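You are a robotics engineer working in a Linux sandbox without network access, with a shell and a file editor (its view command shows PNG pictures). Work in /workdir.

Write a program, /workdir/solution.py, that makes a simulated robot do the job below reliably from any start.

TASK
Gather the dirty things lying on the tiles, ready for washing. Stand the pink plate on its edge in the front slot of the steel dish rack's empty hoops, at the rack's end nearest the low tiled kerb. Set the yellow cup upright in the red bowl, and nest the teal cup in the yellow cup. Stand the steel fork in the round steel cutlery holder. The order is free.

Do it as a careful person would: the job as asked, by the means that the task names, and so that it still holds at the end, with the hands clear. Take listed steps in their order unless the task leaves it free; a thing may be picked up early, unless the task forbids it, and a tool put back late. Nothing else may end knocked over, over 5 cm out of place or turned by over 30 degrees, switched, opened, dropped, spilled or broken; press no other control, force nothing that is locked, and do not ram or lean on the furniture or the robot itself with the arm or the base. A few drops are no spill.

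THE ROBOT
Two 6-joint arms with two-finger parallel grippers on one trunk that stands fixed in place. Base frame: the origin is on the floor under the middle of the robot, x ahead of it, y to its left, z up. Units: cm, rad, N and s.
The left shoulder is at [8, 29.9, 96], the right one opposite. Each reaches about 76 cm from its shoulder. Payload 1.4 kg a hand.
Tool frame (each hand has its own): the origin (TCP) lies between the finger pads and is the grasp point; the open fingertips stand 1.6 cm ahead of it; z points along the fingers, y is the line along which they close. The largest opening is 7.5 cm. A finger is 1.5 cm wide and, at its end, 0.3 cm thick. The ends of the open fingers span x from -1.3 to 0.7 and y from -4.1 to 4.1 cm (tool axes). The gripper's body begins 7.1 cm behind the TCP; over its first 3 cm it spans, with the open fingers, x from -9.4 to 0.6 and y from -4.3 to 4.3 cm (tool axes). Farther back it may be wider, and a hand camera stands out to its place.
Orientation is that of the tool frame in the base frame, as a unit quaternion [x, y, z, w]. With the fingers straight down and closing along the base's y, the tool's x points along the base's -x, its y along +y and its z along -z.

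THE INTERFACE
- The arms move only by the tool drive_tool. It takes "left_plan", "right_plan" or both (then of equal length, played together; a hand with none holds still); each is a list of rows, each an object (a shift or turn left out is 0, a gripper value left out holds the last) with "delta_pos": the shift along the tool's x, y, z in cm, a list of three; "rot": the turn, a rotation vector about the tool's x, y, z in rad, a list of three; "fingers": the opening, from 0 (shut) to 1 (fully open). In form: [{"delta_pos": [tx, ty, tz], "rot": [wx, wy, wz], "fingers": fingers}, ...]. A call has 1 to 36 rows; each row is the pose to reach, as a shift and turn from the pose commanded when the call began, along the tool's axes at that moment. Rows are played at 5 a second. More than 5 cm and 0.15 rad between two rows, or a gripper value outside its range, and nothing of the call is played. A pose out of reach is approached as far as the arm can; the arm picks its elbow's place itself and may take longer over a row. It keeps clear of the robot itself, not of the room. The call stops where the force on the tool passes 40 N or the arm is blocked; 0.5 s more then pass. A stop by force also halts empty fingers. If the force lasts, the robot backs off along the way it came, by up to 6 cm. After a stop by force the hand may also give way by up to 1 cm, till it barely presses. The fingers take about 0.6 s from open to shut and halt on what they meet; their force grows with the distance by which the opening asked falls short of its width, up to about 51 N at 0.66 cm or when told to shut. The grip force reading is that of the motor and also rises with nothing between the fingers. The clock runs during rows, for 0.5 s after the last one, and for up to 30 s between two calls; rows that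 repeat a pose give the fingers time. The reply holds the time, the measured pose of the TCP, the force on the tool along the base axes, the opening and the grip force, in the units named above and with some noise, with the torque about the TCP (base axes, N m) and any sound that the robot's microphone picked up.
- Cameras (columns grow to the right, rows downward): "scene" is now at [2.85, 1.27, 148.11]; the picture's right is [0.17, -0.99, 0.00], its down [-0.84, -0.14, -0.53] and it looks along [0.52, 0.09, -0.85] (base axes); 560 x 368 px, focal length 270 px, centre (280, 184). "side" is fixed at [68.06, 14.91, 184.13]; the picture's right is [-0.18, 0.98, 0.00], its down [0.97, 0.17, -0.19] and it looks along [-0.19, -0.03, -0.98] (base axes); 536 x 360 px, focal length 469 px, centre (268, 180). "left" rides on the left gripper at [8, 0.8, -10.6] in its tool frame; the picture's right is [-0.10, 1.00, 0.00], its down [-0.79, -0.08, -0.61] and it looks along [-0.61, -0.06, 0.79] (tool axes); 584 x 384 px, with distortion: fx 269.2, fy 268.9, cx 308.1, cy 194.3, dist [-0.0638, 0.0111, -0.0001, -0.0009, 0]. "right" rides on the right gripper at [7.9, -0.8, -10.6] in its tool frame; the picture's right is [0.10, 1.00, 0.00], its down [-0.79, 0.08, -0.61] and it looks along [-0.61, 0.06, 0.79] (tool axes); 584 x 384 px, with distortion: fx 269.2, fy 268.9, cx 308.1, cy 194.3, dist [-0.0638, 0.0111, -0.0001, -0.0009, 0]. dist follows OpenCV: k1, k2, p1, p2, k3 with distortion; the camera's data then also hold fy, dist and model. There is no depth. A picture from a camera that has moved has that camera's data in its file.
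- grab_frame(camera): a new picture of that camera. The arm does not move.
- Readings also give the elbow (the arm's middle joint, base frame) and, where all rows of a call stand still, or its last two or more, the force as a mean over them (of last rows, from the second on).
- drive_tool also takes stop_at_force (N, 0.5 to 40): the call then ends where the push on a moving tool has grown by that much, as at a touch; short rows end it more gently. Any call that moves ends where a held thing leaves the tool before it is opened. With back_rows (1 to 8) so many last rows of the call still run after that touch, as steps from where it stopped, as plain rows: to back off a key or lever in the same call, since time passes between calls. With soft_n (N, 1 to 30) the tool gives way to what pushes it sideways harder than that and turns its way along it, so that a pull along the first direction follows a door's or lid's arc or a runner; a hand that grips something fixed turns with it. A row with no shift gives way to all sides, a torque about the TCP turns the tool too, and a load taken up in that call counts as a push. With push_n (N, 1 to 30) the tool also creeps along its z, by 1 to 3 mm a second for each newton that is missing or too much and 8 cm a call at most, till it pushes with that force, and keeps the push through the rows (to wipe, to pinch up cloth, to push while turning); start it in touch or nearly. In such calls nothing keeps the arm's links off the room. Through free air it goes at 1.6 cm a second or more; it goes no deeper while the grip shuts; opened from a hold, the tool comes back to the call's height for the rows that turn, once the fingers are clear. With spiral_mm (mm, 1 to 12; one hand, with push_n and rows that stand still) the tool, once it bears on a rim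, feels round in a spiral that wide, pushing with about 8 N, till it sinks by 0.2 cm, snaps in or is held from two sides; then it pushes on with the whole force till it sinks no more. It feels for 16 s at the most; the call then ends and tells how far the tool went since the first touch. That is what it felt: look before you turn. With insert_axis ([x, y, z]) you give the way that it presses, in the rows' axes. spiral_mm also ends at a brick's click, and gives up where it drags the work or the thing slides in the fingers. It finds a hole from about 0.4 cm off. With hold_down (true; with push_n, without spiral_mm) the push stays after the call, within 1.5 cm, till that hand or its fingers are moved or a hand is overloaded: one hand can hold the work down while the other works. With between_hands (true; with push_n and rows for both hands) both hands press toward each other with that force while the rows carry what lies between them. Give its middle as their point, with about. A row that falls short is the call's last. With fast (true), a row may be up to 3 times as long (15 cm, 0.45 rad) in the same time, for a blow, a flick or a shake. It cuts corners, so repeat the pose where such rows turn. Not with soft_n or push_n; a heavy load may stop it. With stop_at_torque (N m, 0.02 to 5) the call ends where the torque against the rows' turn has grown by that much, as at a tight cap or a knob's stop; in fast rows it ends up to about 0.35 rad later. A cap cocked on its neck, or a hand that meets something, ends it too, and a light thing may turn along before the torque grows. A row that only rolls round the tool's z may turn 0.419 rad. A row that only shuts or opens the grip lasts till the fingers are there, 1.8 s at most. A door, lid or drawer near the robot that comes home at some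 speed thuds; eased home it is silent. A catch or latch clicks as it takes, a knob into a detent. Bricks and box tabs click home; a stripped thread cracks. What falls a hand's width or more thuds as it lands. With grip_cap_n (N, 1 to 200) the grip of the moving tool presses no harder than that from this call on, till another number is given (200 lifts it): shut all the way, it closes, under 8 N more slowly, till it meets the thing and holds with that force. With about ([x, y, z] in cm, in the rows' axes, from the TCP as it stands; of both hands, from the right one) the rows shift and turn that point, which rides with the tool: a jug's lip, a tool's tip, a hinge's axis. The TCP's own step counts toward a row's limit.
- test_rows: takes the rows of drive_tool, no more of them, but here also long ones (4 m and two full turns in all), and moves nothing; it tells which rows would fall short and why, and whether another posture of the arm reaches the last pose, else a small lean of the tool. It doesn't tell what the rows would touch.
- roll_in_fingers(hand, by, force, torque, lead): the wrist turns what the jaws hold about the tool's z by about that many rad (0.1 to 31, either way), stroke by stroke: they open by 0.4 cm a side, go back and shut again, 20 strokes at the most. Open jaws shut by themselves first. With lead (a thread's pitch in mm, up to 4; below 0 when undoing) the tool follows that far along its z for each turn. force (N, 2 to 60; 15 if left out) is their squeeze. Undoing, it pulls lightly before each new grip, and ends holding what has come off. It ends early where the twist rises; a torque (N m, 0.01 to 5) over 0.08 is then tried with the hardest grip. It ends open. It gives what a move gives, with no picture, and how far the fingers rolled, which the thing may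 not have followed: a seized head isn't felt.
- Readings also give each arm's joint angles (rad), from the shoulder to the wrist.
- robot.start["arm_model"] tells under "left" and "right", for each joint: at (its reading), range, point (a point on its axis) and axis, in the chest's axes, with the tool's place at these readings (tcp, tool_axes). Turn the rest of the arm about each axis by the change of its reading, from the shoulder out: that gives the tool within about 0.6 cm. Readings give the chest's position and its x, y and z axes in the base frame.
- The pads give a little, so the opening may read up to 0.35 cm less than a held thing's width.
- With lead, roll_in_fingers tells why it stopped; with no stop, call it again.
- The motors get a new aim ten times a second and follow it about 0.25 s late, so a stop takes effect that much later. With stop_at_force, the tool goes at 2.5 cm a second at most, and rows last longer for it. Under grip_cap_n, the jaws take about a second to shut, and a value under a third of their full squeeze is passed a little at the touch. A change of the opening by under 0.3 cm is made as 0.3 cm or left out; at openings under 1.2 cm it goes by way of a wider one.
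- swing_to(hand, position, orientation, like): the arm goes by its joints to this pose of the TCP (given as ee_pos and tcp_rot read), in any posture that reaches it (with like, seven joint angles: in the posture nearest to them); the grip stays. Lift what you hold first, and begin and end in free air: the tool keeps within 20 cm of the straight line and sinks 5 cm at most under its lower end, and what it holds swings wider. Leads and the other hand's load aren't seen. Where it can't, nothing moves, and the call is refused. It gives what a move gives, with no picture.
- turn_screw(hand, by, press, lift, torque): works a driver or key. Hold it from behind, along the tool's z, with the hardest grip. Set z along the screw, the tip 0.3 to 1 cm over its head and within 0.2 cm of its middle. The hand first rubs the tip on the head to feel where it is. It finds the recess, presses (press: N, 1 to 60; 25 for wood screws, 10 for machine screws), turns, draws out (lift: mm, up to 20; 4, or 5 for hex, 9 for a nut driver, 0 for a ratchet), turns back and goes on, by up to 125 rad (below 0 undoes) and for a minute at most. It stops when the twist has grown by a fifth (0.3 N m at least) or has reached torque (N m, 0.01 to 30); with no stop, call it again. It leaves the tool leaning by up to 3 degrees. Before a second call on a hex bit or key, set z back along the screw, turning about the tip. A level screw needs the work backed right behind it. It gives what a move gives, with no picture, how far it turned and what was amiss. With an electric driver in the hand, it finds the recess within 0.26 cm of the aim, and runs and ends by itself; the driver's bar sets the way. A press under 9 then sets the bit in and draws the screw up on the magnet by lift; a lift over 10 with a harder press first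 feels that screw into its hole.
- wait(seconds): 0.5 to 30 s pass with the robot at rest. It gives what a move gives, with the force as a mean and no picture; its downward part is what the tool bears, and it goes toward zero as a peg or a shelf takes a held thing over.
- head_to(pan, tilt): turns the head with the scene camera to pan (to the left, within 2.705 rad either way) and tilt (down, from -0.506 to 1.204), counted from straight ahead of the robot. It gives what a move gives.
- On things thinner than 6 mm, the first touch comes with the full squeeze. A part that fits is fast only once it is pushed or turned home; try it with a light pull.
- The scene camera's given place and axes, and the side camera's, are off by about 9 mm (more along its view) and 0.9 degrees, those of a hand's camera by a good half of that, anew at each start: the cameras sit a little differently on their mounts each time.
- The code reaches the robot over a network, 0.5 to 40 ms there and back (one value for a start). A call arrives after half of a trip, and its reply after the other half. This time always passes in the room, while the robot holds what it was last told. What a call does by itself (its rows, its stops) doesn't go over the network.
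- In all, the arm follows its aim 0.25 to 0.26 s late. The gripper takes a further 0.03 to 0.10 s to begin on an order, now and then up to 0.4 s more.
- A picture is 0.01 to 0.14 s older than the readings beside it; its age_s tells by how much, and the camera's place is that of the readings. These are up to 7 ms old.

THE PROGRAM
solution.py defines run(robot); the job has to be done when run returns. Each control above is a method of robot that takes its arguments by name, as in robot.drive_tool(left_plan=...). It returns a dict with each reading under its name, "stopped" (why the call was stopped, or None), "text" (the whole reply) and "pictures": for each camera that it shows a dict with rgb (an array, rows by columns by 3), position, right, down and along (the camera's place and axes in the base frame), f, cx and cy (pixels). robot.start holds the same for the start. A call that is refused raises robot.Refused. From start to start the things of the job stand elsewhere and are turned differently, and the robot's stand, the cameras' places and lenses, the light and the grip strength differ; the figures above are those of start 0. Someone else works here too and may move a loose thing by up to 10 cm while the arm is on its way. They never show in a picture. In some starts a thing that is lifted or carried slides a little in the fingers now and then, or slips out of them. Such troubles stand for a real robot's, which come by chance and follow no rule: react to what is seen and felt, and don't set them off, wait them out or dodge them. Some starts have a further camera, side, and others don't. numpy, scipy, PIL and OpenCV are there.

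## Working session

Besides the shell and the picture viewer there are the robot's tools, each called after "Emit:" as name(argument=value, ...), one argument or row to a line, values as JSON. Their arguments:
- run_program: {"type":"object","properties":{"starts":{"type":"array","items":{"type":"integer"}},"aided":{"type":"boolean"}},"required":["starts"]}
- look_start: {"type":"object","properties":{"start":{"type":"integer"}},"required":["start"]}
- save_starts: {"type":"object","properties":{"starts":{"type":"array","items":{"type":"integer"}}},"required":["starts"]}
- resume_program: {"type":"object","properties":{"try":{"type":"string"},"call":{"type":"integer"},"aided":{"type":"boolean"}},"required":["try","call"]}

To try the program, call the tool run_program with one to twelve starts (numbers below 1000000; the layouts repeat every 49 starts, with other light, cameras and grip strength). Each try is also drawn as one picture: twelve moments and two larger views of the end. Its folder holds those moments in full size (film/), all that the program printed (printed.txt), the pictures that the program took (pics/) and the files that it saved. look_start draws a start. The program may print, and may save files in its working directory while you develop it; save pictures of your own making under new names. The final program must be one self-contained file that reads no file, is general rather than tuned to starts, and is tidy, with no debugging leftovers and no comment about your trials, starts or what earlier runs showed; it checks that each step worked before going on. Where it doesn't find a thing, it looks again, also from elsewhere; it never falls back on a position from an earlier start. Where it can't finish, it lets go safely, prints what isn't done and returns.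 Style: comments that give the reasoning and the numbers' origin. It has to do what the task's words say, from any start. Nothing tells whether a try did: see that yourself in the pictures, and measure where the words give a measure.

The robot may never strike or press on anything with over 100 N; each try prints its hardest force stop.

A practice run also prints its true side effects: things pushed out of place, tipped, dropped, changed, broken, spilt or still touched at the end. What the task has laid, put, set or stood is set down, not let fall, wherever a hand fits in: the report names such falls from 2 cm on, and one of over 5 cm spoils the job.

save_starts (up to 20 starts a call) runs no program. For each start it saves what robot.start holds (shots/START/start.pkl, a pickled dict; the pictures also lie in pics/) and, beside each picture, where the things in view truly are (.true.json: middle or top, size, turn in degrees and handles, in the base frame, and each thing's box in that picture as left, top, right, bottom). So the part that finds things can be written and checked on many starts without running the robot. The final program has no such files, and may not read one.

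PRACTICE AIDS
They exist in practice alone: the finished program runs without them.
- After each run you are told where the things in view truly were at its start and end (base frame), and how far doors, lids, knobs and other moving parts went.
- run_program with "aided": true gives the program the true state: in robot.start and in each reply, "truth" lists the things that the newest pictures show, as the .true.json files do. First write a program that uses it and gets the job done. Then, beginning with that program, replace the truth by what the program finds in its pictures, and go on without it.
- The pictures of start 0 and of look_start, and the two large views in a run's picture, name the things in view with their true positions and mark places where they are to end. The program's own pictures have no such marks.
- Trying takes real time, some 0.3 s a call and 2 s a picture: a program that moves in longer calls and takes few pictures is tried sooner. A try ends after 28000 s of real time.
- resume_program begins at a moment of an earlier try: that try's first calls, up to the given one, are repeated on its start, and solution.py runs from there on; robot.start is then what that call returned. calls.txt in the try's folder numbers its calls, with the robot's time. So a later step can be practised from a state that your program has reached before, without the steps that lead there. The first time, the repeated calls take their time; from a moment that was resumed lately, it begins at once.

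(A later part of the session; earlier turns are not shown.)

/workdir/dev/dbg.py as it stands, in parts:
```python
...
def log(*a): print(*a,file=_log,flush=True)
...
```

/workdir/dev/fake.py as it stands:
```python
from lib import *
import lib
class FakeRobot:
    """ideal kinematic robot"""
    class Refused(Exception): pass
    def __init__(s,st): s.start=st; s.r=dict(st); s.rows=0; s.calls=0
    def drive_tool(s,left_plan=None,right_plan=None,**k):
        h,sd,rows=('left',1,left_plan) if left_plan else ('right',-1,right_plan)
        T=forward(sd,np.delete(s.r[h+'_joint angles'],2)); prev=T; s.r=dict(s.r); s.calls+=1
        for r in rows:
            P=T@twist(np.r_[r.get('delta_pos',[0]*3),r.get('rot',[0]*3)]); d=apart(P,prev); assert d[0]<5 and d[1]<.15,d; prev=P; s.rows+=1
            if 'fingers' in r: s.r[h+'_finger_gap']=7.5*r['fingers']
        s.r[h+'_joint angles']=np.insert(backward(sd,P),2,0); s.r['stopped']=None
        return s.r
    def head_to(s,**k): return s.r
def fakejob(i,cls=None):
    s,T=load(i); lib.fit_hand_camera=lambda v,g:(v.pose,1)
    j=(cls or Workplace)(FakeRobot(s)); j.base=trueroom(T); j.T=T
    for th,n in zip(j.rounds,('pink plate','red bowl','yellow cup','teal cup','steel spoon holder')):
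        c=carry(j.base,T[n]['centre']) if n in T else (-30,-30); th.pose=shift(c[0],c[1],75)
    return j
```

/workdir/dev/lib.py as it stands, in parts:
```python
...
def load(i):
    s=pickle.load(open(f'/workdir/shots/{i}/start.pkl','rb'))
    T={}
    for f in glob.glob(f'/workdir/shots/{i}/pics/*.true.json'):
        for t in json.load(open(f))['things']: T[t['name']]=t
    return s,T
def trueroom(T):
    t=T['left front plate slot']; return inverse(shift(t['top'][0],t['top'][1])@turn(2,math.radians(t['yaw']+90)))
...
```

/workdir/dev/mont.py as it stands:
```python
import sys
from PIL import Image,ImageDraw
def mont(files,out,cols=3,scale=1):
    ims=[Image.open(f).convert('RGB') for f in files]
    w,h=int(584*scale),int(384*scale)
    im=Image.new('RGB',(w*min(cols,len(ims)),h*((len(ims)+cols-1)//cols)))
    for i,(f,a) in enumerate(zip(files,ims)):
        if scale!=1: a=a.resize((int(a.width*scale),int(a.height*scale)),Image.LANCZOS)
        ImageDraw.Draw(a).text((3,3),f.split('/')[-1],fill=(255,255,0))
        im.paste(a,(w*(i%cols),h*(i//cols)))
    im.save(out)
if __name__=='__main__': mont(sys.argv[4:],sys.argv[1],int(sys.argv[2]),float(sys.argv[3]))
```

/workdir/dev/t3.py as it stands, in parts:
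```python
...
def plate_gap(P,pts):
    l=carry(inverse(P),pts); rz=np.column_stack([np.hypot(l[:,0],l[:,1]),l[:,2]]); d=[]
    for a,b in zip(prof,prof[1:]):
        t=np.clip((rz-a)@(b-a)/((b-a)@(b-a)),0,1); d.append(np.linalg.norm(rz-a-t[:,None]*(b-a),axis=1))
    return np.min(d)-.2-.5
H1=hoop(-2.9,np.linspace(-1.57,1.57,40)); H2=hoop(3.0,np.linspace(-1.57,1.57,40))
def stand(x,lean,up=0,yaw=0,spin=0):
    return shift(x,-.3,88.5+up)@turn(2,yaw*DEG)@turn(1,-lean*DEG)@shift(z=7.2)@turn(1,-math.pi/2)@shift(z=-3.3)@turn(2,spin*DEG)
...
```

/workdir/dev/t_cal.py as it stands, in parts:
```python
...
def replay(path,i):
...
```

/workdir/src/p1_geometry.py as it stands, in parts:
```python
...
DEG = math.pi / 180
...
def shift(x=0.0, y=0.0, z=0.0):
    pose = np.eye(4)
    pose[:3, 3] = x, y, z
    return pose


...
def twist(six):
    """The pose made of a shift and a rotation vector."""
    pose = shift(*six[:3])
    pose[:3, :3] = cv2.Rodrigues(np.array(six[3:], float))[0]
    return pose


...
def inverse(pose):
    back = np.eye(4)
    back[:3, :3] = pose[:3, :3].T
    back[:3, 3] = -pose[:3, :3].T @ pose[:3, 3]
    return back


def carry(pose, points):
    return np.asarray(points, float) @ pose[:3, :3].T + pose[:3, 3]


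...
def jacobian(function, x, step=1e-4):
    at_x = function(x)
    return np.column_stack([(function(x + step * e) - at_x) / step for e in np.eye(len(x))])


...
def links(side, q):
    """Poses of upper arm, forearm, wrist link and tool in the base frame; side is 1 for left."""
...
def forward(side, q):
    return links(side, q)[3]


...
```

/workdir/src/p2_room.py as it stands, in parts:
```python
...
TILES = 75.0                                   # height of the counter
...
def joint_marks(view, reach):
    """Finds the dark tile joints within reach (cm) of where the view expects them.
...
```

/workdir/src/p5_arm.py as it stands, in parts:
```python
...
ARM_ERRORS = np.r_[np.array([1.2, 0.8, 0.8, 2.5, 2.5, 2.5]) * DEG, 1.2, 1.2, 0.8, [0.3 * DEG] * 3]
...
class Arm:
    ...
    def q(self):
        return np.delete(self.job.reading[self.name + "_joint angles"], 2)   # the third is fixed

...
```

View /workdir/m0.png

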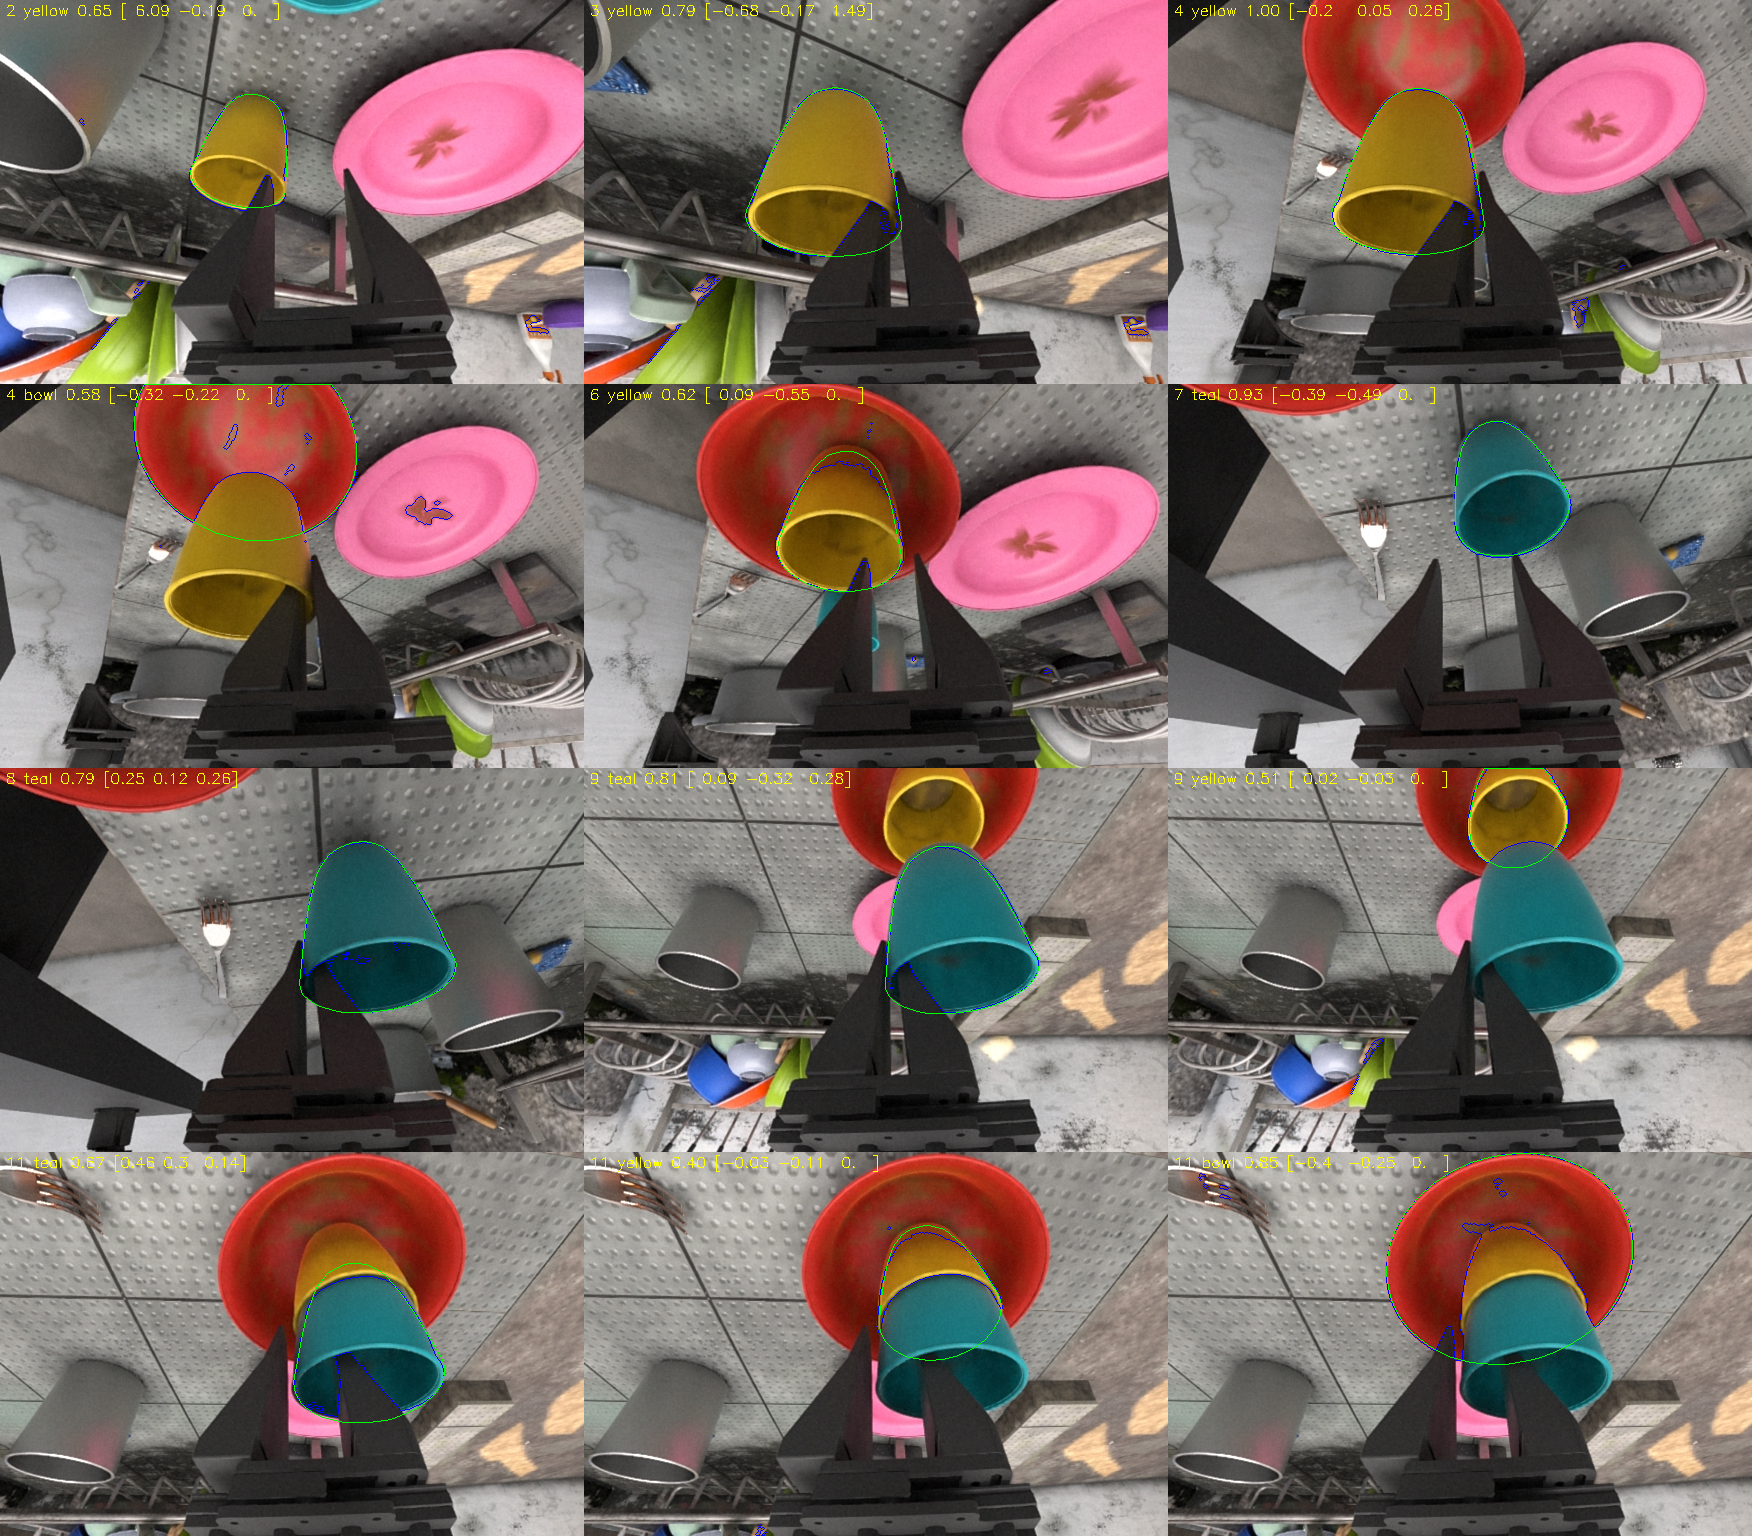

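```bash
cd /workdir/dev && cat t_cal.py; python3 -c "
import pickle
h=pickle.load(open('herr.pkl','rb')); print(type(h),len(h)); 
x=h[0] if isinstance(h,list) else list(h.items())[0]; print(x)
" | head -30
```

```text
from lib import *
class FJ: pass
def replay(path,i):
    L=pickle.load(open(path,'rb')); s,T=load(i)
    job=FJ(); job.robot=FJ()
    import PIL.Image
    d=os.path.dirname(path); st=dict(s); st['pictures']={}
    for c in ('left','right','scene'):
        p=json.load(open(f'{d}/pics/000_{c}.json')); p['rgb']=np.array(PIL.Image.open(f'{d}/pics/000_{c}.png').convert('RGB')); st['pictures'][c]=p
    job.reading=st; v=View(st['pictures']['scene']); P,m=locate_room(v); B=P@inverse(v.pose)
    c=carry(inverse(B),[-35,-10,75]); job.base=shift(-35,-10)@turn(2,math.atan2(B[1,0],B[0,0]))@shift(-c[0],-c[1])
    arms={h:Arm(job,h) for h in ('left','right')}; out=[]
    for c,x,r in L:
        if c=='scene': continue
        job.reading=r; job.robot.grab_frame=lambda camera:x; a=arms[c]; before=a.tool(); u=a.unsureness(a.q); t=time.time(); v=a.look()
        out.append((c,v,a.tool(),r))
        if __name__=='__main__': print(c,'sd',round(u,2),'change',np.array(apart(before,a.tool()))*[1,57],'resid',np.array(apart(a.tool()@twist(np.r_[0,0,0,a.errors[9:]])@a.eye,v.pose))*[1,57],round(time.time()-t,2))
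    if __name__=='__main__':
        for a in arms.values(): print(np.r_[a.errors[:6]/DEG,a.errors[6:9],a.errors[9:]/DEG])
    return out,T
if __name__=='__main__':
    for i in (7,27,36,39): replay(f'/workdir/runs/005_start{i}/log.pkl',i)
<class 'dict'> 8
((7, 'left'), [(array([0.3396841 , 0.10267489, 1.7061182 , 1.32326667, 1.56777615,
       0.33369852]), array([29.83702786, 19.65667734, 98.33400908]), array([[-0.99889617,  0.03123529,  0.03508271],
       [ 0.03086892,  0.9994636 , -0.01093681],
       [-0.03540551, -0.00984177, -0.99932457]]), np.int64(26)), (array([ 0.48804798,  0.25437234,  1.51295064,  1.19501578,  1.57034223,
       -0.0194034 ]), array([35.73598884, 13.93088552, 98.29068642]), array([[-0.84288868,  0.50596102,  0.18314511],
       [ 0.49842157,  0.86239639, -0.08859125],
       [-0.2027674 ,  0.01661091, -0.97908603]]), np.int64(47)), (array([ 0.4631416 ,  0.35173536,  1.45030913,  1.33700396,  1.56711691,
       -1.46748357]), array([39.93492232, 17.14918185, 97.08999892]), array([[ 0.37906289,  0.92509066,  0.02277268],
       [ 0.92536998, -0.37891277, -0.01074777],
       [-0.0013138 ,  0.02514724, -0.99968289]]), np.int64(50)), (array([0.75180631, 0.50806641, 1.24386817, 1.36788715, 1.59103505,
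       0.06002329]), array([32.32585907,  4.87230939, 96.20543065]), array([[-0.75282742,  0.65609914,  0.05277108],
       [ 0.65677384,  0.75406555, -0.00576834],
       [-0.04357745,  0.0303161 , -0.99858998]]), np.int64(51)), (array([ 0.15814711,  0.05753927,  1.85687978,  1.12174249,  1.24760999,
       -0.34807757]), array([31.88412941, 21.61407232, 95.78938263]), array([[-0.8390673 ,  0.53896439,  0.07405038],
       [ 0.48889253,  0.80672136, -0.33194087],
       [-0.23864233, -0.24231806, -0.94038917]]), np.int64(49))])
```

```bash
cd /workdir/dev && cat > t_flex.py <<'E'
from t_cal import *
def torques(side,q):
    def energy(q):
        u,f,w,t=links(side,q)
        return 1.5*carry(u,(0,0,13))[2]+1.3*carry(f,(-5,0,14))[2]+.5*w[2,3]+1.0*carry(t,(-3,0,-11))[2]
    return -jacobian(lambda q:np.array([energy(q)]),q)[0]*0.0981  # Nm
D=[]
for i in (7,27,36,39):
    out,T=replay(f'/workdir/runs/005_start{i}/log.pkl',i)
    for h,side in (('left',1),('right',-1)):
        L=[]
        for c,v,tool,r in out:
            if c!=h: continue
            q=np.delete(r[h+'_joint angles'],2)
            rays,axes,places=joint_marks(v,.5)
            if len(rays)>10: L.append((q,rays,axes,places,torques(side,q)))
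        D.append((i,side,trueroom(T),L,inverse([t for c,v,t,r in out if c==h][3])@[v for c,v,t,r in out if c==h][3].pose))
pickle.dump(D,open('flex.pkl','wb'))
print(np.array([l[4] for l in D[0][3]]))
def solve(mode):
    tot=[]
    for i,side,base,L,eye in D:
        def res(x,parts=False):
            o=[]
            for q,rays,axes,places,tq in L:
                dq=x[:6].copy()
                if 'f' in mode: dq+=x[15:21]*tq
                if 'b' in mode: dq+=x[21:27]*np.tanh(tq/.05)
                pose=base@shift(*x[6:9])@forward(side,q+dq)@twist(np.r_[x[12:15],x[9:12]])@eye
                d=rays@pose[:3,:3].T; o.append((pose[axes,3]+d[np.arange(len(d)),axes]*(TILES-pose[2,3])/d[:,2]-places)/.15)
            o=np.concatenate(o)
            return o*.15 if parts else np.r_[o,x[:12]/ARM_ERRORS/1.5,x[12:15]/.1,x[15:21]/(np.array([.2,.2,.2,.7,1,1])*DEG),x[21:27]/(.7*DEG)]
        s=least_squares(res,np.zeros(27),loss='soft_l1'); r=res(s.x,True); tot.append(s.cost)
        print(mode,i,side,len(L),'cost %.0f med %.3f'%(s.cost,np.median(np.abs(r))),s.x[:6]/DEG,s.x[6:9],'flex',s.x[16:20]/DEG,'play',s.x[24:27]/DEG)
    print(sum(tot))
for m in ('-','f','fb'): solve(m)
E
python3 t_flex.py
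```

```text
[[-0.    6.42  5.48 -0.12  0.05 -0.  ]
 [-0.    6.63  5.35 -0.13 -0.03  0.  ]
 [-0.    8.04  5.74  0.16 -0.    0.  ]
 [-0.    8.75  5.58 -0.01 -0.13 -0.  ]
 [-0.    9.93  5.47 -0.1  -0.    0.  ]
 [-0.    6.16  5.63  0.04  0.13 -0.04]]
- 7 1 6 cost 124 med 0.086 [ -0.7    3.33   6.78 -11.03  -0.11  -2.15] [-1.47 -0.06  5.29] flex [0. 0. 0. 0.] play [0. 0. 0.]
- 7 -1 11 cost 100 med 0.066 [ 0.1  -0.51  0.09 -0.41 -1.35 -0.38] [ 0.08 -0.59 -0.4 ] flex [0. 0. 0. 0.] play [0. 0. 0.]
- 27 1 5 cost 60 med 0.057 [-1.47  3.39 -0.16 -7.87 -2.53  1.35] [-3.56  0.55  2.56] flex [0. 0. 0. 0.] play [0. 0. 0.]
- 27 -1 11 cost 108 med 0.058 [ 0.33 -0.66  0.58  0.71 -0.23 -2.66] [ 0.65 -0.12 -0.78] flex [0. 0. 0. 0.] play [0. 0. 0.]
- 36 1 6 cost 110 med 0.100 [-0.13  1.04 -1.58  5.34  0.82 -0.16] [ 1.78  0.05 -0.2 ] flex [0. 0. 0. 0.] play [0. 0. 0.]
- 36 -1 11 cost 118 med 0.072 [ 0.86 -1.12 -0.1   4.42  0.47 -0.48] [ 2.07 -0.21 -0.94] flex [0. 0. 0. 0.] play [0. 0. 0.]
- 39 1 6 cost 113 med 0.092 [ 0.1   0.21 -1.97  2.38  1.79 -2.42] [-0.13 -0.31 -0.77] flex [0. 0. 0. 0.] play [0. 0. 0.]
- 39 -1 10 cost 69 med 0.050 [ 0.48 -1.08 -0.56 -2.34  0.8   5.75] [-1.19 -0.24 -0.67] flex [0. 0. 0. 0.] play [0. 0. 0.]
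801.1557017851324
f 7 1 6 cost 51 med 0.046 [ 0.18 -2.63  4.46 -7.56  0.03 -1.29] [-0.26 -0.33  2.87] flex [ 0.23  0.47  0.04 -0.23] play [0. 0. 0.]
f 7 -1 11 cost 88 med 0.056 [-0.04 -1.67  0.15 -1.43 -1.26 -0.49] [ 0.11 -0.41  0.16] flex [0.09 0.23 0.01 1.19] play [0. 0. 0.]
f 27 1 5 cost 17 med 0.025 [-1.19 -0.83 -0.07 -5.69 -2.23  1.73] [-2.68 -0.01  0.86] flex [ 0.18  0.04 -0.25  0.58] play [0. 0. 0.]
f 27 -1 11 cost 91 med 0.053 [ 0.29 -0.49  0.33  0.42 -0.35 -2.7 ] [ 0.64 -0.17 -0.04] flex [-0.02  0.07  0.55  1.52] play [0. 0. 0.]
f 36 1 6 cost 48 med 0.056 [ 0.48 -2.28  0.57  1.52  0.94  0.55] [ 1.98 -0.04  1.12] flex [ 0.23  0.5   0.81 -0.18] play [0. 0. 0.]
f 36 -1 11 cost 98 med 0.065 [ 0.77 -2.33  1.04  3.26  0.54 -0.54] [ 2.1  -0.08 -0.38] flex [0.1  0.05 0.42 0.81] play [0. 0. 0.]
f 39 1 6 cost 39 med 0.052 [ 0.68 -3.09 -0.01  0.89  1.75 -1.75] [ 0.83 -0.42 -0.33] flex [ 0.17  0.27 -0.19  1.06] play [0. 0. 0.]
f 39 -1 10 cost 60 med 0.050 [ 0.32 -1.89  0.34 -2.52  0.88  5.59] [-1.19 -0.07 -0.67] flex [ 0.08 -0.1  -0.25  0.34] play [0. 0. 0.]
490.8671937863868
fb 7 1 6 cost 31 med 0.029 [-0.46 -1.52  1.07 -2.95  0.01 -1.91] [-0.86 -0.47  0.98] flex [ 0.23  0.09 -5.61  1.35] play [ 0.79 -0.25  0.21]
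fb 7 -1 11 cost 78 med 0.045 [ 0.06 -1.53 -0.3  -1.51 -1.09 -0.41] [ 0.15 -0.33  0.13] flex [0.09 0.36 0.32 2.87] play [-0.14 -0.21 -0.14]
fb 27 1 5 cost 15 med 0.020 [-0.84 -0.47 -0.25 -5.02 -2.23  2.07] [-2.58  0.2   0.46] flex [ 0.15 -0.02 -0.3   2.85] play [ 0.01 -0.38  0.08]
fb 27 -1 11 cost 82 med 0.046 [ 0.36 -0.56 -0.09  0.31 -0.21 -2.69] [ 0.68 -0.1  -0.04] flex [-0.01  0.2   0.9   2.57] play [-0.13 -0.13 -0.38]
fb 36 1 6 cost 37 med 0.043 [ 0.01 -0.96 -0.34  4.79  0.95  0.07] [ 1.55 -0.1  -0.14] flex [ 0.21 -0.02 -2.89  0.88] play [ 0.61 -0.15  0.21]
fb 36 -1 11 cost 97 med 0.064 [ 0.77 -1.92  0.98  3.28  0.52 -0.54] [ 2.1  -0.09 -0.38] flex [0.1  0.01 0.31 0.65] play [0.04 0.02 0.04]
fb 39 1 6 cost 26 med 0.029 [ 0.21 -1.8  -0.41  2.86  1.7  -2.18] [ 0.43 -0.47 -1.12] flex [ 0.16 -0.12 -3.77  1.51] play [ 0.55 -0.06  0.45]
fb 39 -1 10 cost 50 med 0.042 [ 0.23 -1.81  0.89 -2.23  0.84  5.52] [-1.22 -0.03 -0.76] flex [ 0.12 -0.29 -2.95  2.06] play [ 0.38 -0.24 -0.  ]
416.2453229449353
```

```bash
cd /workdir/dev && cat > t_flex2.py <<'E'
from lib import *
D=pickle.load(open('flex.pkl','rb'))
def solve(mask,t0=.05):
    mask=np.array(mask,float)
    def res(X,parts=False):
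        g=X[:9]*mask; O=[];R=[]
        for n,(i,side,base,L,eye) in enumerate(D):
            x=X[9+15*n:24+15*n]
            for q,rays,axes,places,tq in L:
                dq=x[:6].copy(); dq[1:5]+=g[:4]*DEG*tq[1:5]+g[4:8]*DEG*np.tanh(tq[1:5]/t0); dq[5]+=g[8]*DEG*np.tanh(tq[5]/t0)
                pose=base@shift(*x[6:9])@forward(side,q+dq)@twist(np.r_[x[12:15],x[9:12]])@eye
                d=rays@pose[:3,:3].T; O.append((pose[axes,3]+d[np.arange(len(d)),axes]*(TILES-pose[2,3])/d[:,2]-places)/.15)
            R+=[x[:12]/ARM_ERRORS,x[12:15]/.1]
        return np.concatenate(O+R+[X[:9]/3])
    s=least_squares(res,np.zeros(9+15*8),loss='soft_l1',max_nfev=25); X=s.x
    print(mask,'cost %.0f'%s.cost,X[:9]); E=X[9:].reshape(8,15); print('  mean',E[:,:6].mean(0)/DEG,E[:,6:9].mean(0),'sd',E[:,:6].std(0)/DEG,E[:,6:9].std(0))
solve([0]*9); solve([1]+[0]*8); solve([1,1]+[0]*7); solve([1]*4+[0]*5); solve([1]*9)
E
time python3 t_flex2.py
```

```text
[0. 0. 0. 0. 0. 0. 0. 0. 0.] cost 871 [0. 0. 0. 0. 0. 0. 0. 0. 0.]
  mean [-0.01 -0.03 -0.55  0.42 -0.1   0.26] [ 0.03 -0.13 -0.28] sd [0.55 0.88 0.74 2.82 1.41 3.07] [1.21 0.33 0.37]
[1. 0. 0. 0. 0. 0. 0. 0. 0.] cost 711 [ 0.13  0.    0.   -0.   -0.    0.   -0.   -0.    0.  ]
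  mean [ 0.05 -1.74  0.79 -0.32  0.11 -0.05] [ 0.12 -0.13 -0.18] sd [0.45 0.71 0.79 2.65 1.32 2.47] [1.17 0.27 0.35]
[1. 1. 0. 0. 0. 0. 0. 0. 0.] cost 708 [ 0.13  0.14 -0.   -0.   -0.    0.   -0.   -0.   -0.  ]
  mean [ 0.09 -1.83  0.26 -0.53  0.08  0.01] [ 0.16 -0.1  -0.1 ] sd [0.42 0.7  0.82 2.66 1.32 2.47] [1.16 0.26 0.33]
[1. 1. 1. 1. 0. 0. 0. 0. 0.] cost 688 [ 0.13  0.07  0.13  0.72 -0.    0.   -0.    0.   -0.  ]
  mean [ 0.04 -1.92  0.49 -0.34  0.06 -0.23] [ 0.2  -0.11 -0.04] sd [0.45 0.7  0.9  2.63 1.31 2.33] [1.15 0.25 0.28]
[1. 1. 1. 1. 1. 1. 1. 1. 1.] cost 637 [ 0.12  0.03  0.1   1.4  -0.41  0.16  0.01 -0.11  0.26]
  mean [ 0.08 -1.16  0.21 -0.16  0.08  0.29] [ 0.15 -0.1  -0.09] sd [0.44 0.77 1.13 2.53 1.26 2.83] [1.26 0.24 0.32]
real	1m10.856s
user	1m20.530s
sys	0m0.152s
```

```bash
cd /workdir/dev && cat t3.py; sed -n 1,60p ../runs/008_start1/log.txt | cut -c1-190 | grep -v "look" | head -60
```

```text
from lib import *
from fake import *
# plate profile (mid surface), thickness .3
prof=np.array([(0,.15),(5.3,.15),(7.7,2.4),(10.6,3.25)])
def plate_gap(P,pts):
    l=carry(inverse(P),pts); rz=np.column_stack([np.hypot(l[:,0],l[:,1]),l[:,2]]); d=[]
    for a,b in zip(prof,prof[1:]):
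        t=np.clip((rz-a)@(b-a)/((b-a)@(b-a)),0,1); d.append(np.linalg.norm(rz-a-t[:,None]*(b-a),axis=1))
    return np.min(d)-.2-.5
H1=hoop(-2.9,np.linspace(-1.57,1.57,40)); H2=hoop(3.0,np.linspace(-1.57,1.57,40))
def stand(x,lean,up=0,yaw=0,spin=0):
    return shift(x,-.3,88.5+up)@turn(2,yaw*DEG)@turn(1,-lean*DEG)@shift(z=7.2)@turn(1,-math.pi/2)@shift(z=-3.3)@turn(2,spin*DEG)
if __name__=='__main__':
  for lean in (-10,0,10,20,30,35):
    row=[]
    for up in (0,1.5,3,4.5,6,7.5,9,10.5):
        xs=np.arange(-4,4,.1); g=np.array([(plate_gap(stand(x,lean,up),H1),plate_gap(stand(x,lean,up),H2)) for x in xs]).min(1)
        # keep the branch inside the slot
        k=np.argmax(np.where((xs>-2.8)&(xs<2.5),g,-9)); row.append(f'{xs[k]:5.1f}/{g[k]:4.1f}')
    print(lean,' '.join(row))
  grip=lambda roll:shift(10.7,0,3.2)@pointing(math.pi,60*DEG)@turn(2,roll*DEG)@shift(z=2.0)
  for i in range(40):
    j=fakejob(i); out=[]
    for a in j.arms:
      for roll in (90,-90):
        r=None
        for lean in range(-5,46,5):
            b=max((min(slack(a.posture(stand(x,lean,up,yaw,spin)@grip(roll))) for x,up in ((0,0),(-1.5,9))),spin,yaw) for spin in range(-90,91,15) for yaw in (0,))
            if b[0]>.08: r=(lean,b[1]); break
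        out.append(r)
    print(i,out)
   t=5.0 left 15 rows at [-59.6   43.36 102.15] err [0.13 0.3  0.02] 0.5 deg F [1.7 1.6 1.8] gap 7.5 0.1 slack 0.09  
   t=9.1 right 17 rows at [-68.43 -55.63 102.05] err [-0.11  0.14 -0.08] 0.7 deg F [-0.6  4.8 -3.8] gap 7.5 0.1 slack 0.09  
  overview 0
pink plate [-26.03   5.85] q 0.85 err [-0.06  0.22]
red bowl [-50.13  13.44] q 0.22 err [-0.02  0.31]
yellow cup [-27.99 -20.2 ] q 0.79 err [-0.1   0.21]
teal cup [-37.98 -14.2 ] q 0.44 err [-0.08  0.19]
   t=16.3 left 27 rows at [-41.92  -7.06  94.05] err [0.06 0.03 0.47] 0.9 deg F [-0.5 -0.1  0.5] gap 7.5 0.1 slack 0.52  
GRIP 25 2.4 0.13921569454231397 200 90
   t=19.9 left 13 rows at [-39.58   0.42  81.95] err [ 0.31 -0.39  0.03] 1.1 deg F [-1.5  2.5  3.2] gap 2.99 0.0 slack 0.41  
refit [ 0.03 -0.29  0.  ] 0.19444444444444445
   t=21.1 left 3 rows at [-38.4    0.86  79.69] err [-0.08 -0.21  0.04] 0.5 deg F [-0.1 -0.3  1.5] gap 2.99 0.1 slack 0.40  
   t=21.8 left 1 rows at [-38.4    1.08  79.55] err [-0.08  0.01 -0.1 ] 0.5 deg F [-0.1  0.  -0.4] gap 2.99 0.1 slack 0.40  
   t=23.3 left 5 rows at [-35.17   2.49  78.45] err [0.09 0.3  0.31] 1.0 deg F [-2.1 -1.6  1.8] gap 2.99 0.1 slack 0.42  
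  TRUTH pink plate {'c': array([-25.97,   5.63,  76.7 ]), 'tilt': 0, 'yaw': -5.0, 'z': [75.0, 78.5], 'size': [21.4, 20.9, 3.5]}
   t=24.5 fingers 0 -> 0.31 58.5 [-34.9    2.49  79.27] F [-0.3  0.7  3.4]  
  TRUTH pink plate {'c': array([-25.86,   5.82,  77.1 ]), 'tilt': 4, 'yaw': -5.0, 'z': [74.5, 79.7], 'size': [21.4, 20.9, 3.5]}
   t=26.1 left 5 rows at [-34.97   2.64  83.34] err [-0.06  0.11 -1.98] 4.2 deg F [ 0.4 -2.9 -3. ] gap 0.26 58.4 slack 0.43  
in hand [-22.47   5.06  79.93] z-axis [-0.33 -0.12  0.94] tilt 20.5 0.06944444444444445 held [-2.15  2.35 12.79] [ 0.02  0.7  -0.72] angle -45.8
  TRUTH pink plate {'c': array([-26.06,   5.73,  80.  ]), 'tilt': 10, 'yaw': -7.0, 'z': [76.1, 83.9], 'size': [21.4, 20.9, 3.5]}
   t=28.3 left 8 rows at [-36.09   3.6   84.98] err [0.5  0.05 0.9 ] 2.7 deg F [-1.1 -0.2 -0.8] gap 0.26 58.3 slack 0.74  
   t=29.0 left 1 rows at [-36.2    3.48  84.85] err [ 0.39 -0.07  0.77] 2.2 deg F [0.1 0.2 0.8] gap 0.26 58.1 slack 0.75  
   t=29.7 left 1 rows at [-36.17   3.43  84.85] err [ 0.42 -0.12  0.77] 1.9 deg F [ 0.5 -1.9  2.8] gap 0.26 58.0 slack 0.75  
   t=30.4 left 1 rows at [-36.19   3.44  84.79] err [ 0.4  -0.12  0.71] 1.6 deg F [-1.  -0.1  4.3] gap 0.26 58.1 slack 0.76  
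   t=31.4 left 2 rows at [-36.39   3.39  84.11] err [ 0.2  -0.16  1.53] 2.3 deg F [-3.   1.7 11.9] gap 0.27 58.1 slack 0.74  
  TRUTH pink plate {'c': array([-28.62,   6.41,  78.9 ]), 'tilt': 25, 'yaw': -8.0, 'z': [71.4, 86.3], 'size': [21.4, 20.9, 3.5]}
   t=32.5 fingers 3 -> 2.99 0.0 [-38.51   3.53  80.47] F [-0.6 -0.8  1.3]  
   t=34.2 left 6 rows at [-41.97   2.56  84.77] err [-0.11  0.48 -0.76] 1.4 deg F [ 0.5  0.8 -2.4] gap 2.98 0.0 slack 0.88  
   t=35.3 left 3 rows at [-42.04   2.61  87.78] err [-0.06  0.05  0.01] 0.2 deg F [ 1.6 -0.5 -2. ] gap 2.98 0.0 slack 0.84  
refit [-3.81  1.15  0.  ] 0.027777777777777776
GRIP 25 3.3 0.07154426632933197 210 90
   t=37.0 left 5 rows at [-42.49  -0.95  82.67] err [ 0.09 -0.29  0.75] 1.6 deg F [1.3 4.4 3.6] gap 2.98 0.1 slack 0.43  
refit [ 0.24 -0.25  0.  ] 0.1388888888888889
   t=38.4 left 3 rows at [-40.95  -0.44  79.7 ] err [-0.03 -0.35  0.05] 0.6 deg F [0.3 5.  2. ] gap 2.98 0.0 slack 0.41  
   t=39.1 left 1 rows at [-40.93  -0.21  79.63] err [-0.01 -0.12 -0.03] 0.1 deg F [-0.4 -0.8  0.1] gap 2.98 0.0 slack 0.41  
   t=40.9 left 6 rows at [-37.29   2.09  77.7 ] err [ 0.09  0.14 -0.06] 0.4 deg F [-0.1 -0.9  0.3] gap 2.98 0.1 slack 0.39  
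  TRUTH pink plate {'c': array([-29.82,   6.5 ,  76.7 ]), 'tilt': 0, 'yaw': -11.0, 'z': [75.0, 78.5], 'size': [21.4, 20.9, 3.5]}
   t=42.0 fingers 0 -> 0.65 58.4 [-37.25   2.16  77.72] F [-0.6 -0.9  1.6]  
  TRUTH pink plate {'c': array([-29.82,   6.5 ,  77.1 ]), 'tilt': 4, 'yaw': -11.0, 'z': [74.4, 79.8], 'size': [21.4, 20.9, 3.5]}
   t=43.6 left 5 rows at [-37.29   2.24  83.03] err [-0.04  0.08 -0.68] 0.6 deg F [ 1.2 -6.5 -4.1] gap 0.65 58.5 slack 0.38  
in hand [-29.38   6.81  80.73] z-axis [-0.06 -0.04  1.  ] tilt 4.5 0.18055555555555555 held [0.   1.73 9.26] [ 0.01  0.87 -0.49] angle -29.1
  TRUTH pink plate {'c': array([-29.91,   6.6 ,  82.3 ]), 'tilt': 4, 'yaw': -11.0, 'z': [79.7, 85.0], 'size': [21.4, 20.9, 3.5]}
   t=44.9 left 3 rows at [-37.3    1.78  80.2 ] err [ 0.   -0.21  0.7 ] 0.9 deg F [-0.6  0.1  1.3] gap 0.65 57.8 slack 0.47  
   t=45.6 left 1 rows at [-37.32   2.19  79.41] err [-0.02  0.2  -0.08] 0.4 deg F [-3.4  4.9  3.2] gap 0.65 58.1 slack 0.47  
   t=46.5 left 2 rows at [-37.24   2.12  78.15] err [0.06 0.13 0.16] 0.3 deg F [-0.6  4.   1.6] gap 0.65 58.3 slack 0.46  
  TRUTH pink plate {'c': array([-29.92,   6.5 ,  76.9 ]), 'tilt': 1, 'yaw': -11.0, 'z': [74.9, 78.8], 'size': [21.4, 20.9, 3.5]}
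   t=47.6 fingers 3 -> 3.04 0.2 [-37.3    2.11  78.05] F [-0.6  2.4  1.2]  
   t=49.3 left 6 rows at [-41.69  -0.28  80.73] err [ 0.13  0.27 -0.53] 1.3 deg F [ 2.1 -2.2 -2.5] gap 3.04 0.1 slack 0.47  
   t=50.5 left 3 rows at [-41.83  -0.21  83.65] err [-0.14  0.07 -0.08] 0.2 deg F [ 1.2  0.8 -3.3] gap 3.04 0.2 slack 0.47  
```

```bash
cd /workdir && ls runs/009_start25/pics runs/009_start25/film && python3 dev/mont.py m0.png 2 1.4 runs/009_start25/pics/*left.png runs/009_start25/film/$(ls runs/009_start25/film | tail -1)
```

```text
runs/009_start25/film:
00_0s.png
01_5s.png
02_5s.png
03_5s.png
04_5s.png
05_14s.png
06_14s.png
07_21s.png
08_28s.png
09_28s.png
10_28s.png
11_32s.png

runs/009_start25/pics:
000_left.json
000_left.png
000_right.json
000_right.png
000_scene.json
000_scene.png
000_side.json
000_side.png
004_scene.json
004_scene.png
005_scene.json
005_scene.png
007_left.json
007_left.png
010_left.json
010_left.png
015_side.json
015_side.png
019_left.json
019_left.png
020_side.json
020_side.png
023_left.json
023_left.png
024_side.json
024_side.png
025_scene.json
025_scene.png
028_side.json
028_side.png
```

View /workdir/m0.png

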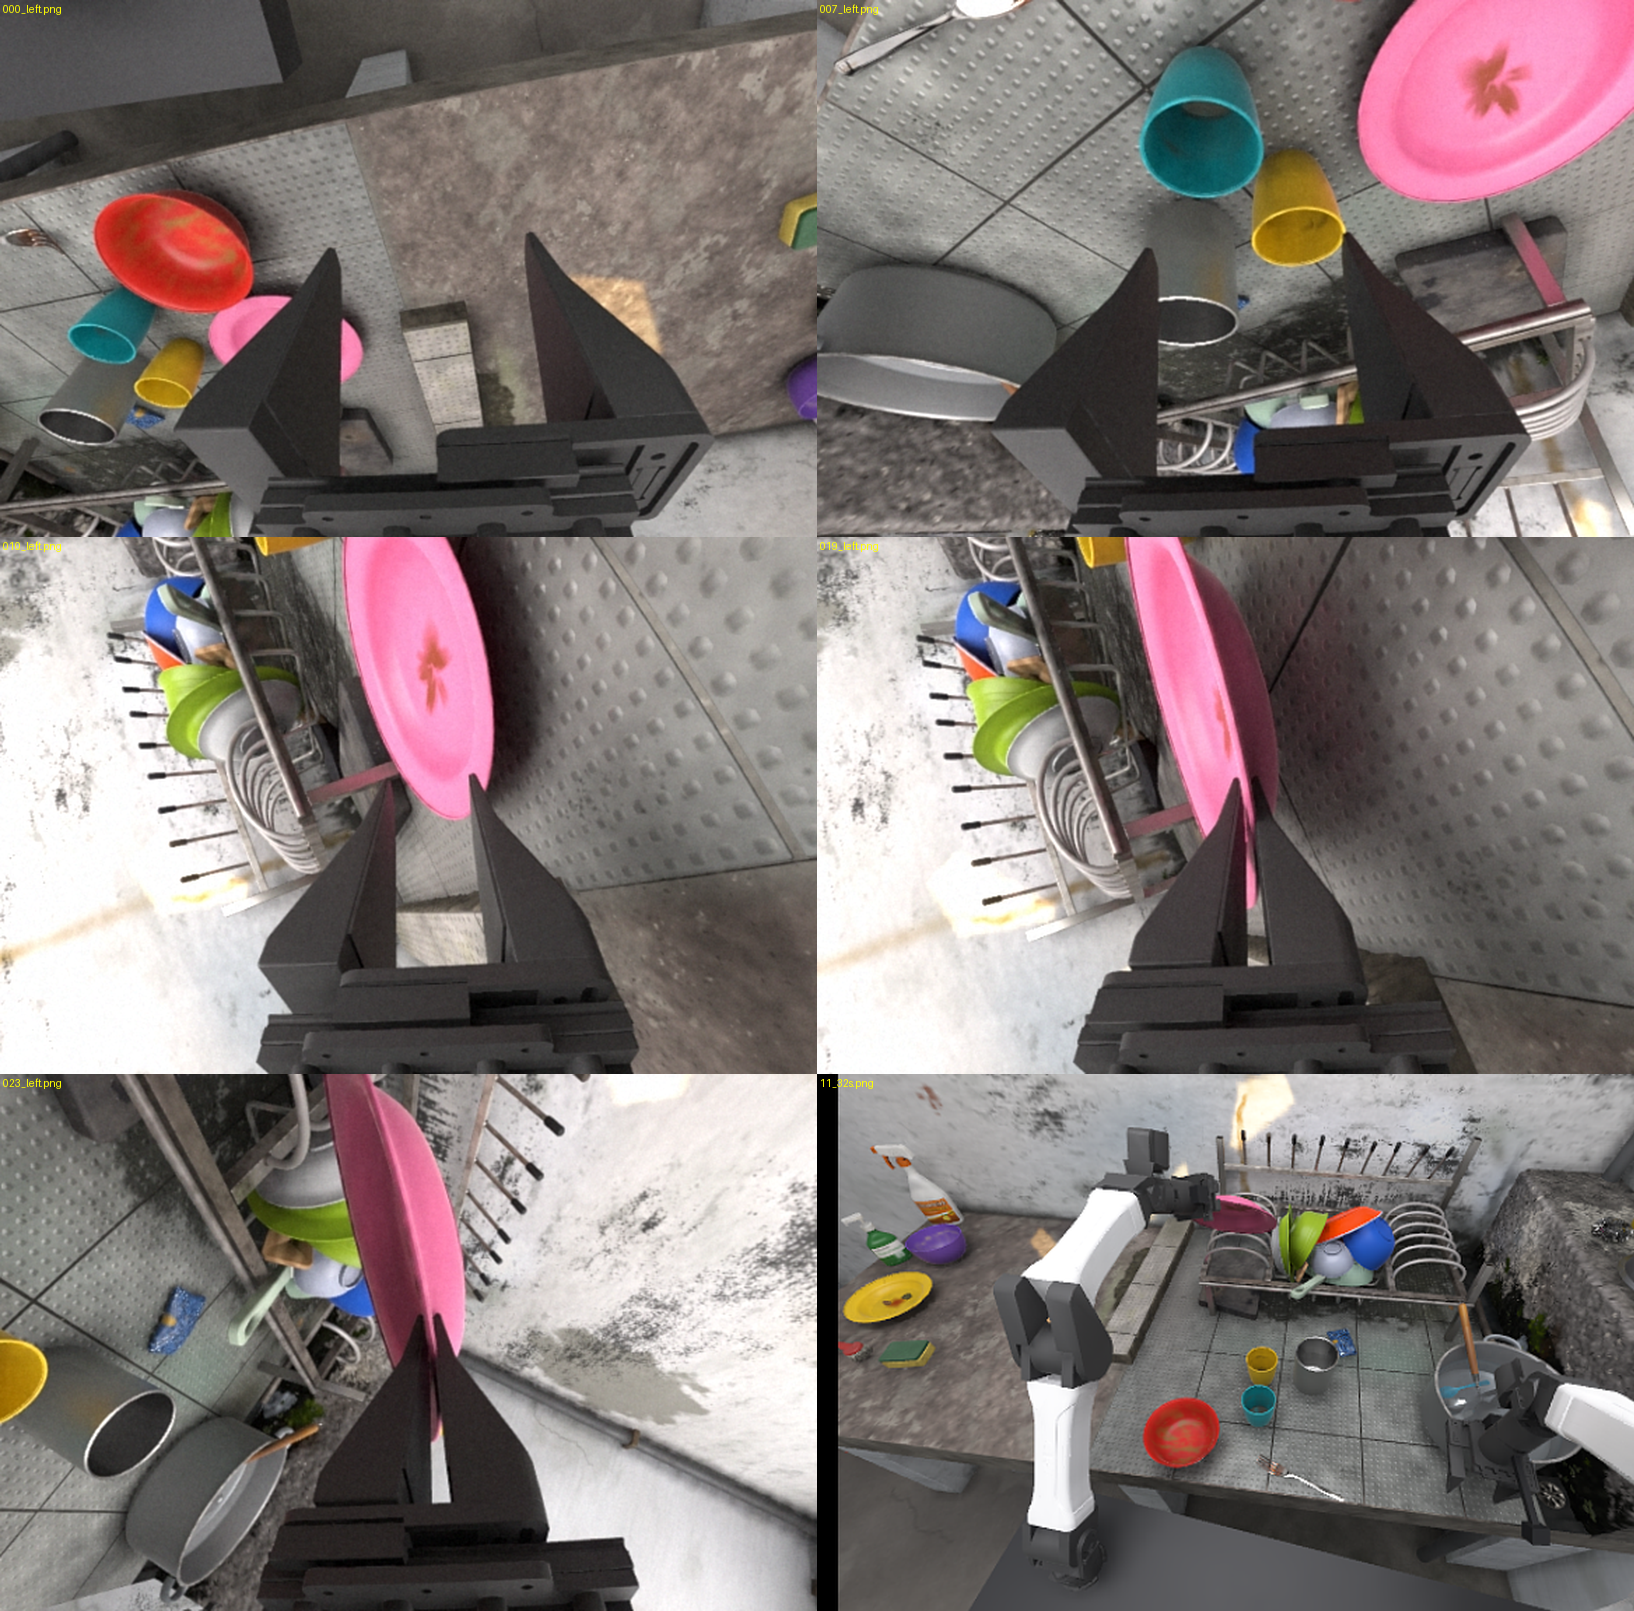

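```bash
cd /workdir/dev && cat > t4.py <<'E'
from t3 import *
for lean in (20,25,30,35,40,45,50):
    row=[]
    for up in (0,1.5,3,4.5,6,7.5,9,10.5,12):
        xs=np.arange(-4,4,.1); g=np.array([(plate_gap(stand(x,lean,up),H1),plate_gap(stand(x,lean,up),H2)) for x in xs]).min(1)
        k=np.argmax(np.where((xs>-2.8)&(xs<3.5),g,-9)); 
        f=lambda x:min(plate_gap(stand(x,lean,up),H1),plate_gap(stand(x,lean,up),H2))
        row.append(f'{xs[k]:5.1f}/{g[k]:4.1f}/{f(0.5+(lean-35)*.06-.26*up):4.1f}')
    print(lean,' '.join(row))
E
python3 t4.py
```

```text
20  -0.5/ 1.2/ 1.1  -0.8/ 1.1/ 1.1  -1.1/ 1.1/ 1.1  -1.0/ 1.4/ 0.9  -0.9/ 1.9/ 0.8  -0.9/ 2.1/ 0.7  -1.1/ 2.2/ 0.6  -1.2/ 2.5/ 1.0  -1.2/ 3.4/ 2.3
25  -0.1/ 1.1/ 1.1  -0.6/ 1.2/ 1.1  -1.0/ 1.2/ 1.1  -0.9/ 1.6/ 1.3  -0.9/ 2.0/ 1.2  -1.1/ 2.1/ 1.2  -1.4/ 2.2/ 1.2  -1.4/ 2.6/ 1.5  -1.4/ 3.5/ 2.6
30   0.3/ 1.1/ 1.1  -0.3/ 1.1/ 1.0  -0.7/ 1.2/ 1.1  -0.8/ 1.7/ 1.5  -0.9/ 2.1/ 1.6  -1.3/ 2.1/ 1.7  -1.6/ 2.2/ 1.7  -1.7/ 2.7/ 2.0  -1.7/ 3.6/ 2.9
35   0.7/ 1.1/ 0.9   0.0/ 1.1/ 1.0  -0.5/ 1.3/ 1.1  -0.7/ 1.7/ 1.7  -1.0/ 2.0/ 1.9  -1.5/ 2.0/ 2.0  -1.9/ 2.2/ 2.2  -1.9/ 2.7/ 2.5  -1.9/ 3.7/ 3.3
40   1.1/ 1.0/ 0.8   0.3/ 1.1/ 1.0  -0.2/ 1.3/ 1.1  -0.5/ 1.7/ 1.6  -1.1/ 1.9/ 1.6  -1.7/ 2.0/ 1.4  -2.1/ 2.2/ 1.7  -2.2/ 2.9/ 2.7  -2.2/ 3.9/ 3.8
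45   1.4/ 0.8/ 0.6   0.6/ 1.0/ 0.9   0.1/ 1.3/ 1.1  -0.5/ 1.6/ 1.2  -1.2/ 1.8/ 1.1  -1.9/ 1.9/ 0.9  -2.3/ 2.3/ 1.2  -2.4/ 3.0/ 2.4  -2.4/ 4.1/ 3.8
50   1.7/ 0.5/ 0.3   1.0/ 0.9/ 0.9   0.3/ 1.2/ 1.0  -0.5/ 1.5/ 0.8  -1.3/ 1.6/ 0.6  -2.1/ 1.8/ 0.3   3.4/ 2.4/ 0.9   3.4/ 3.2/ 2.3   3.4/ 4.3/ 3.8
```

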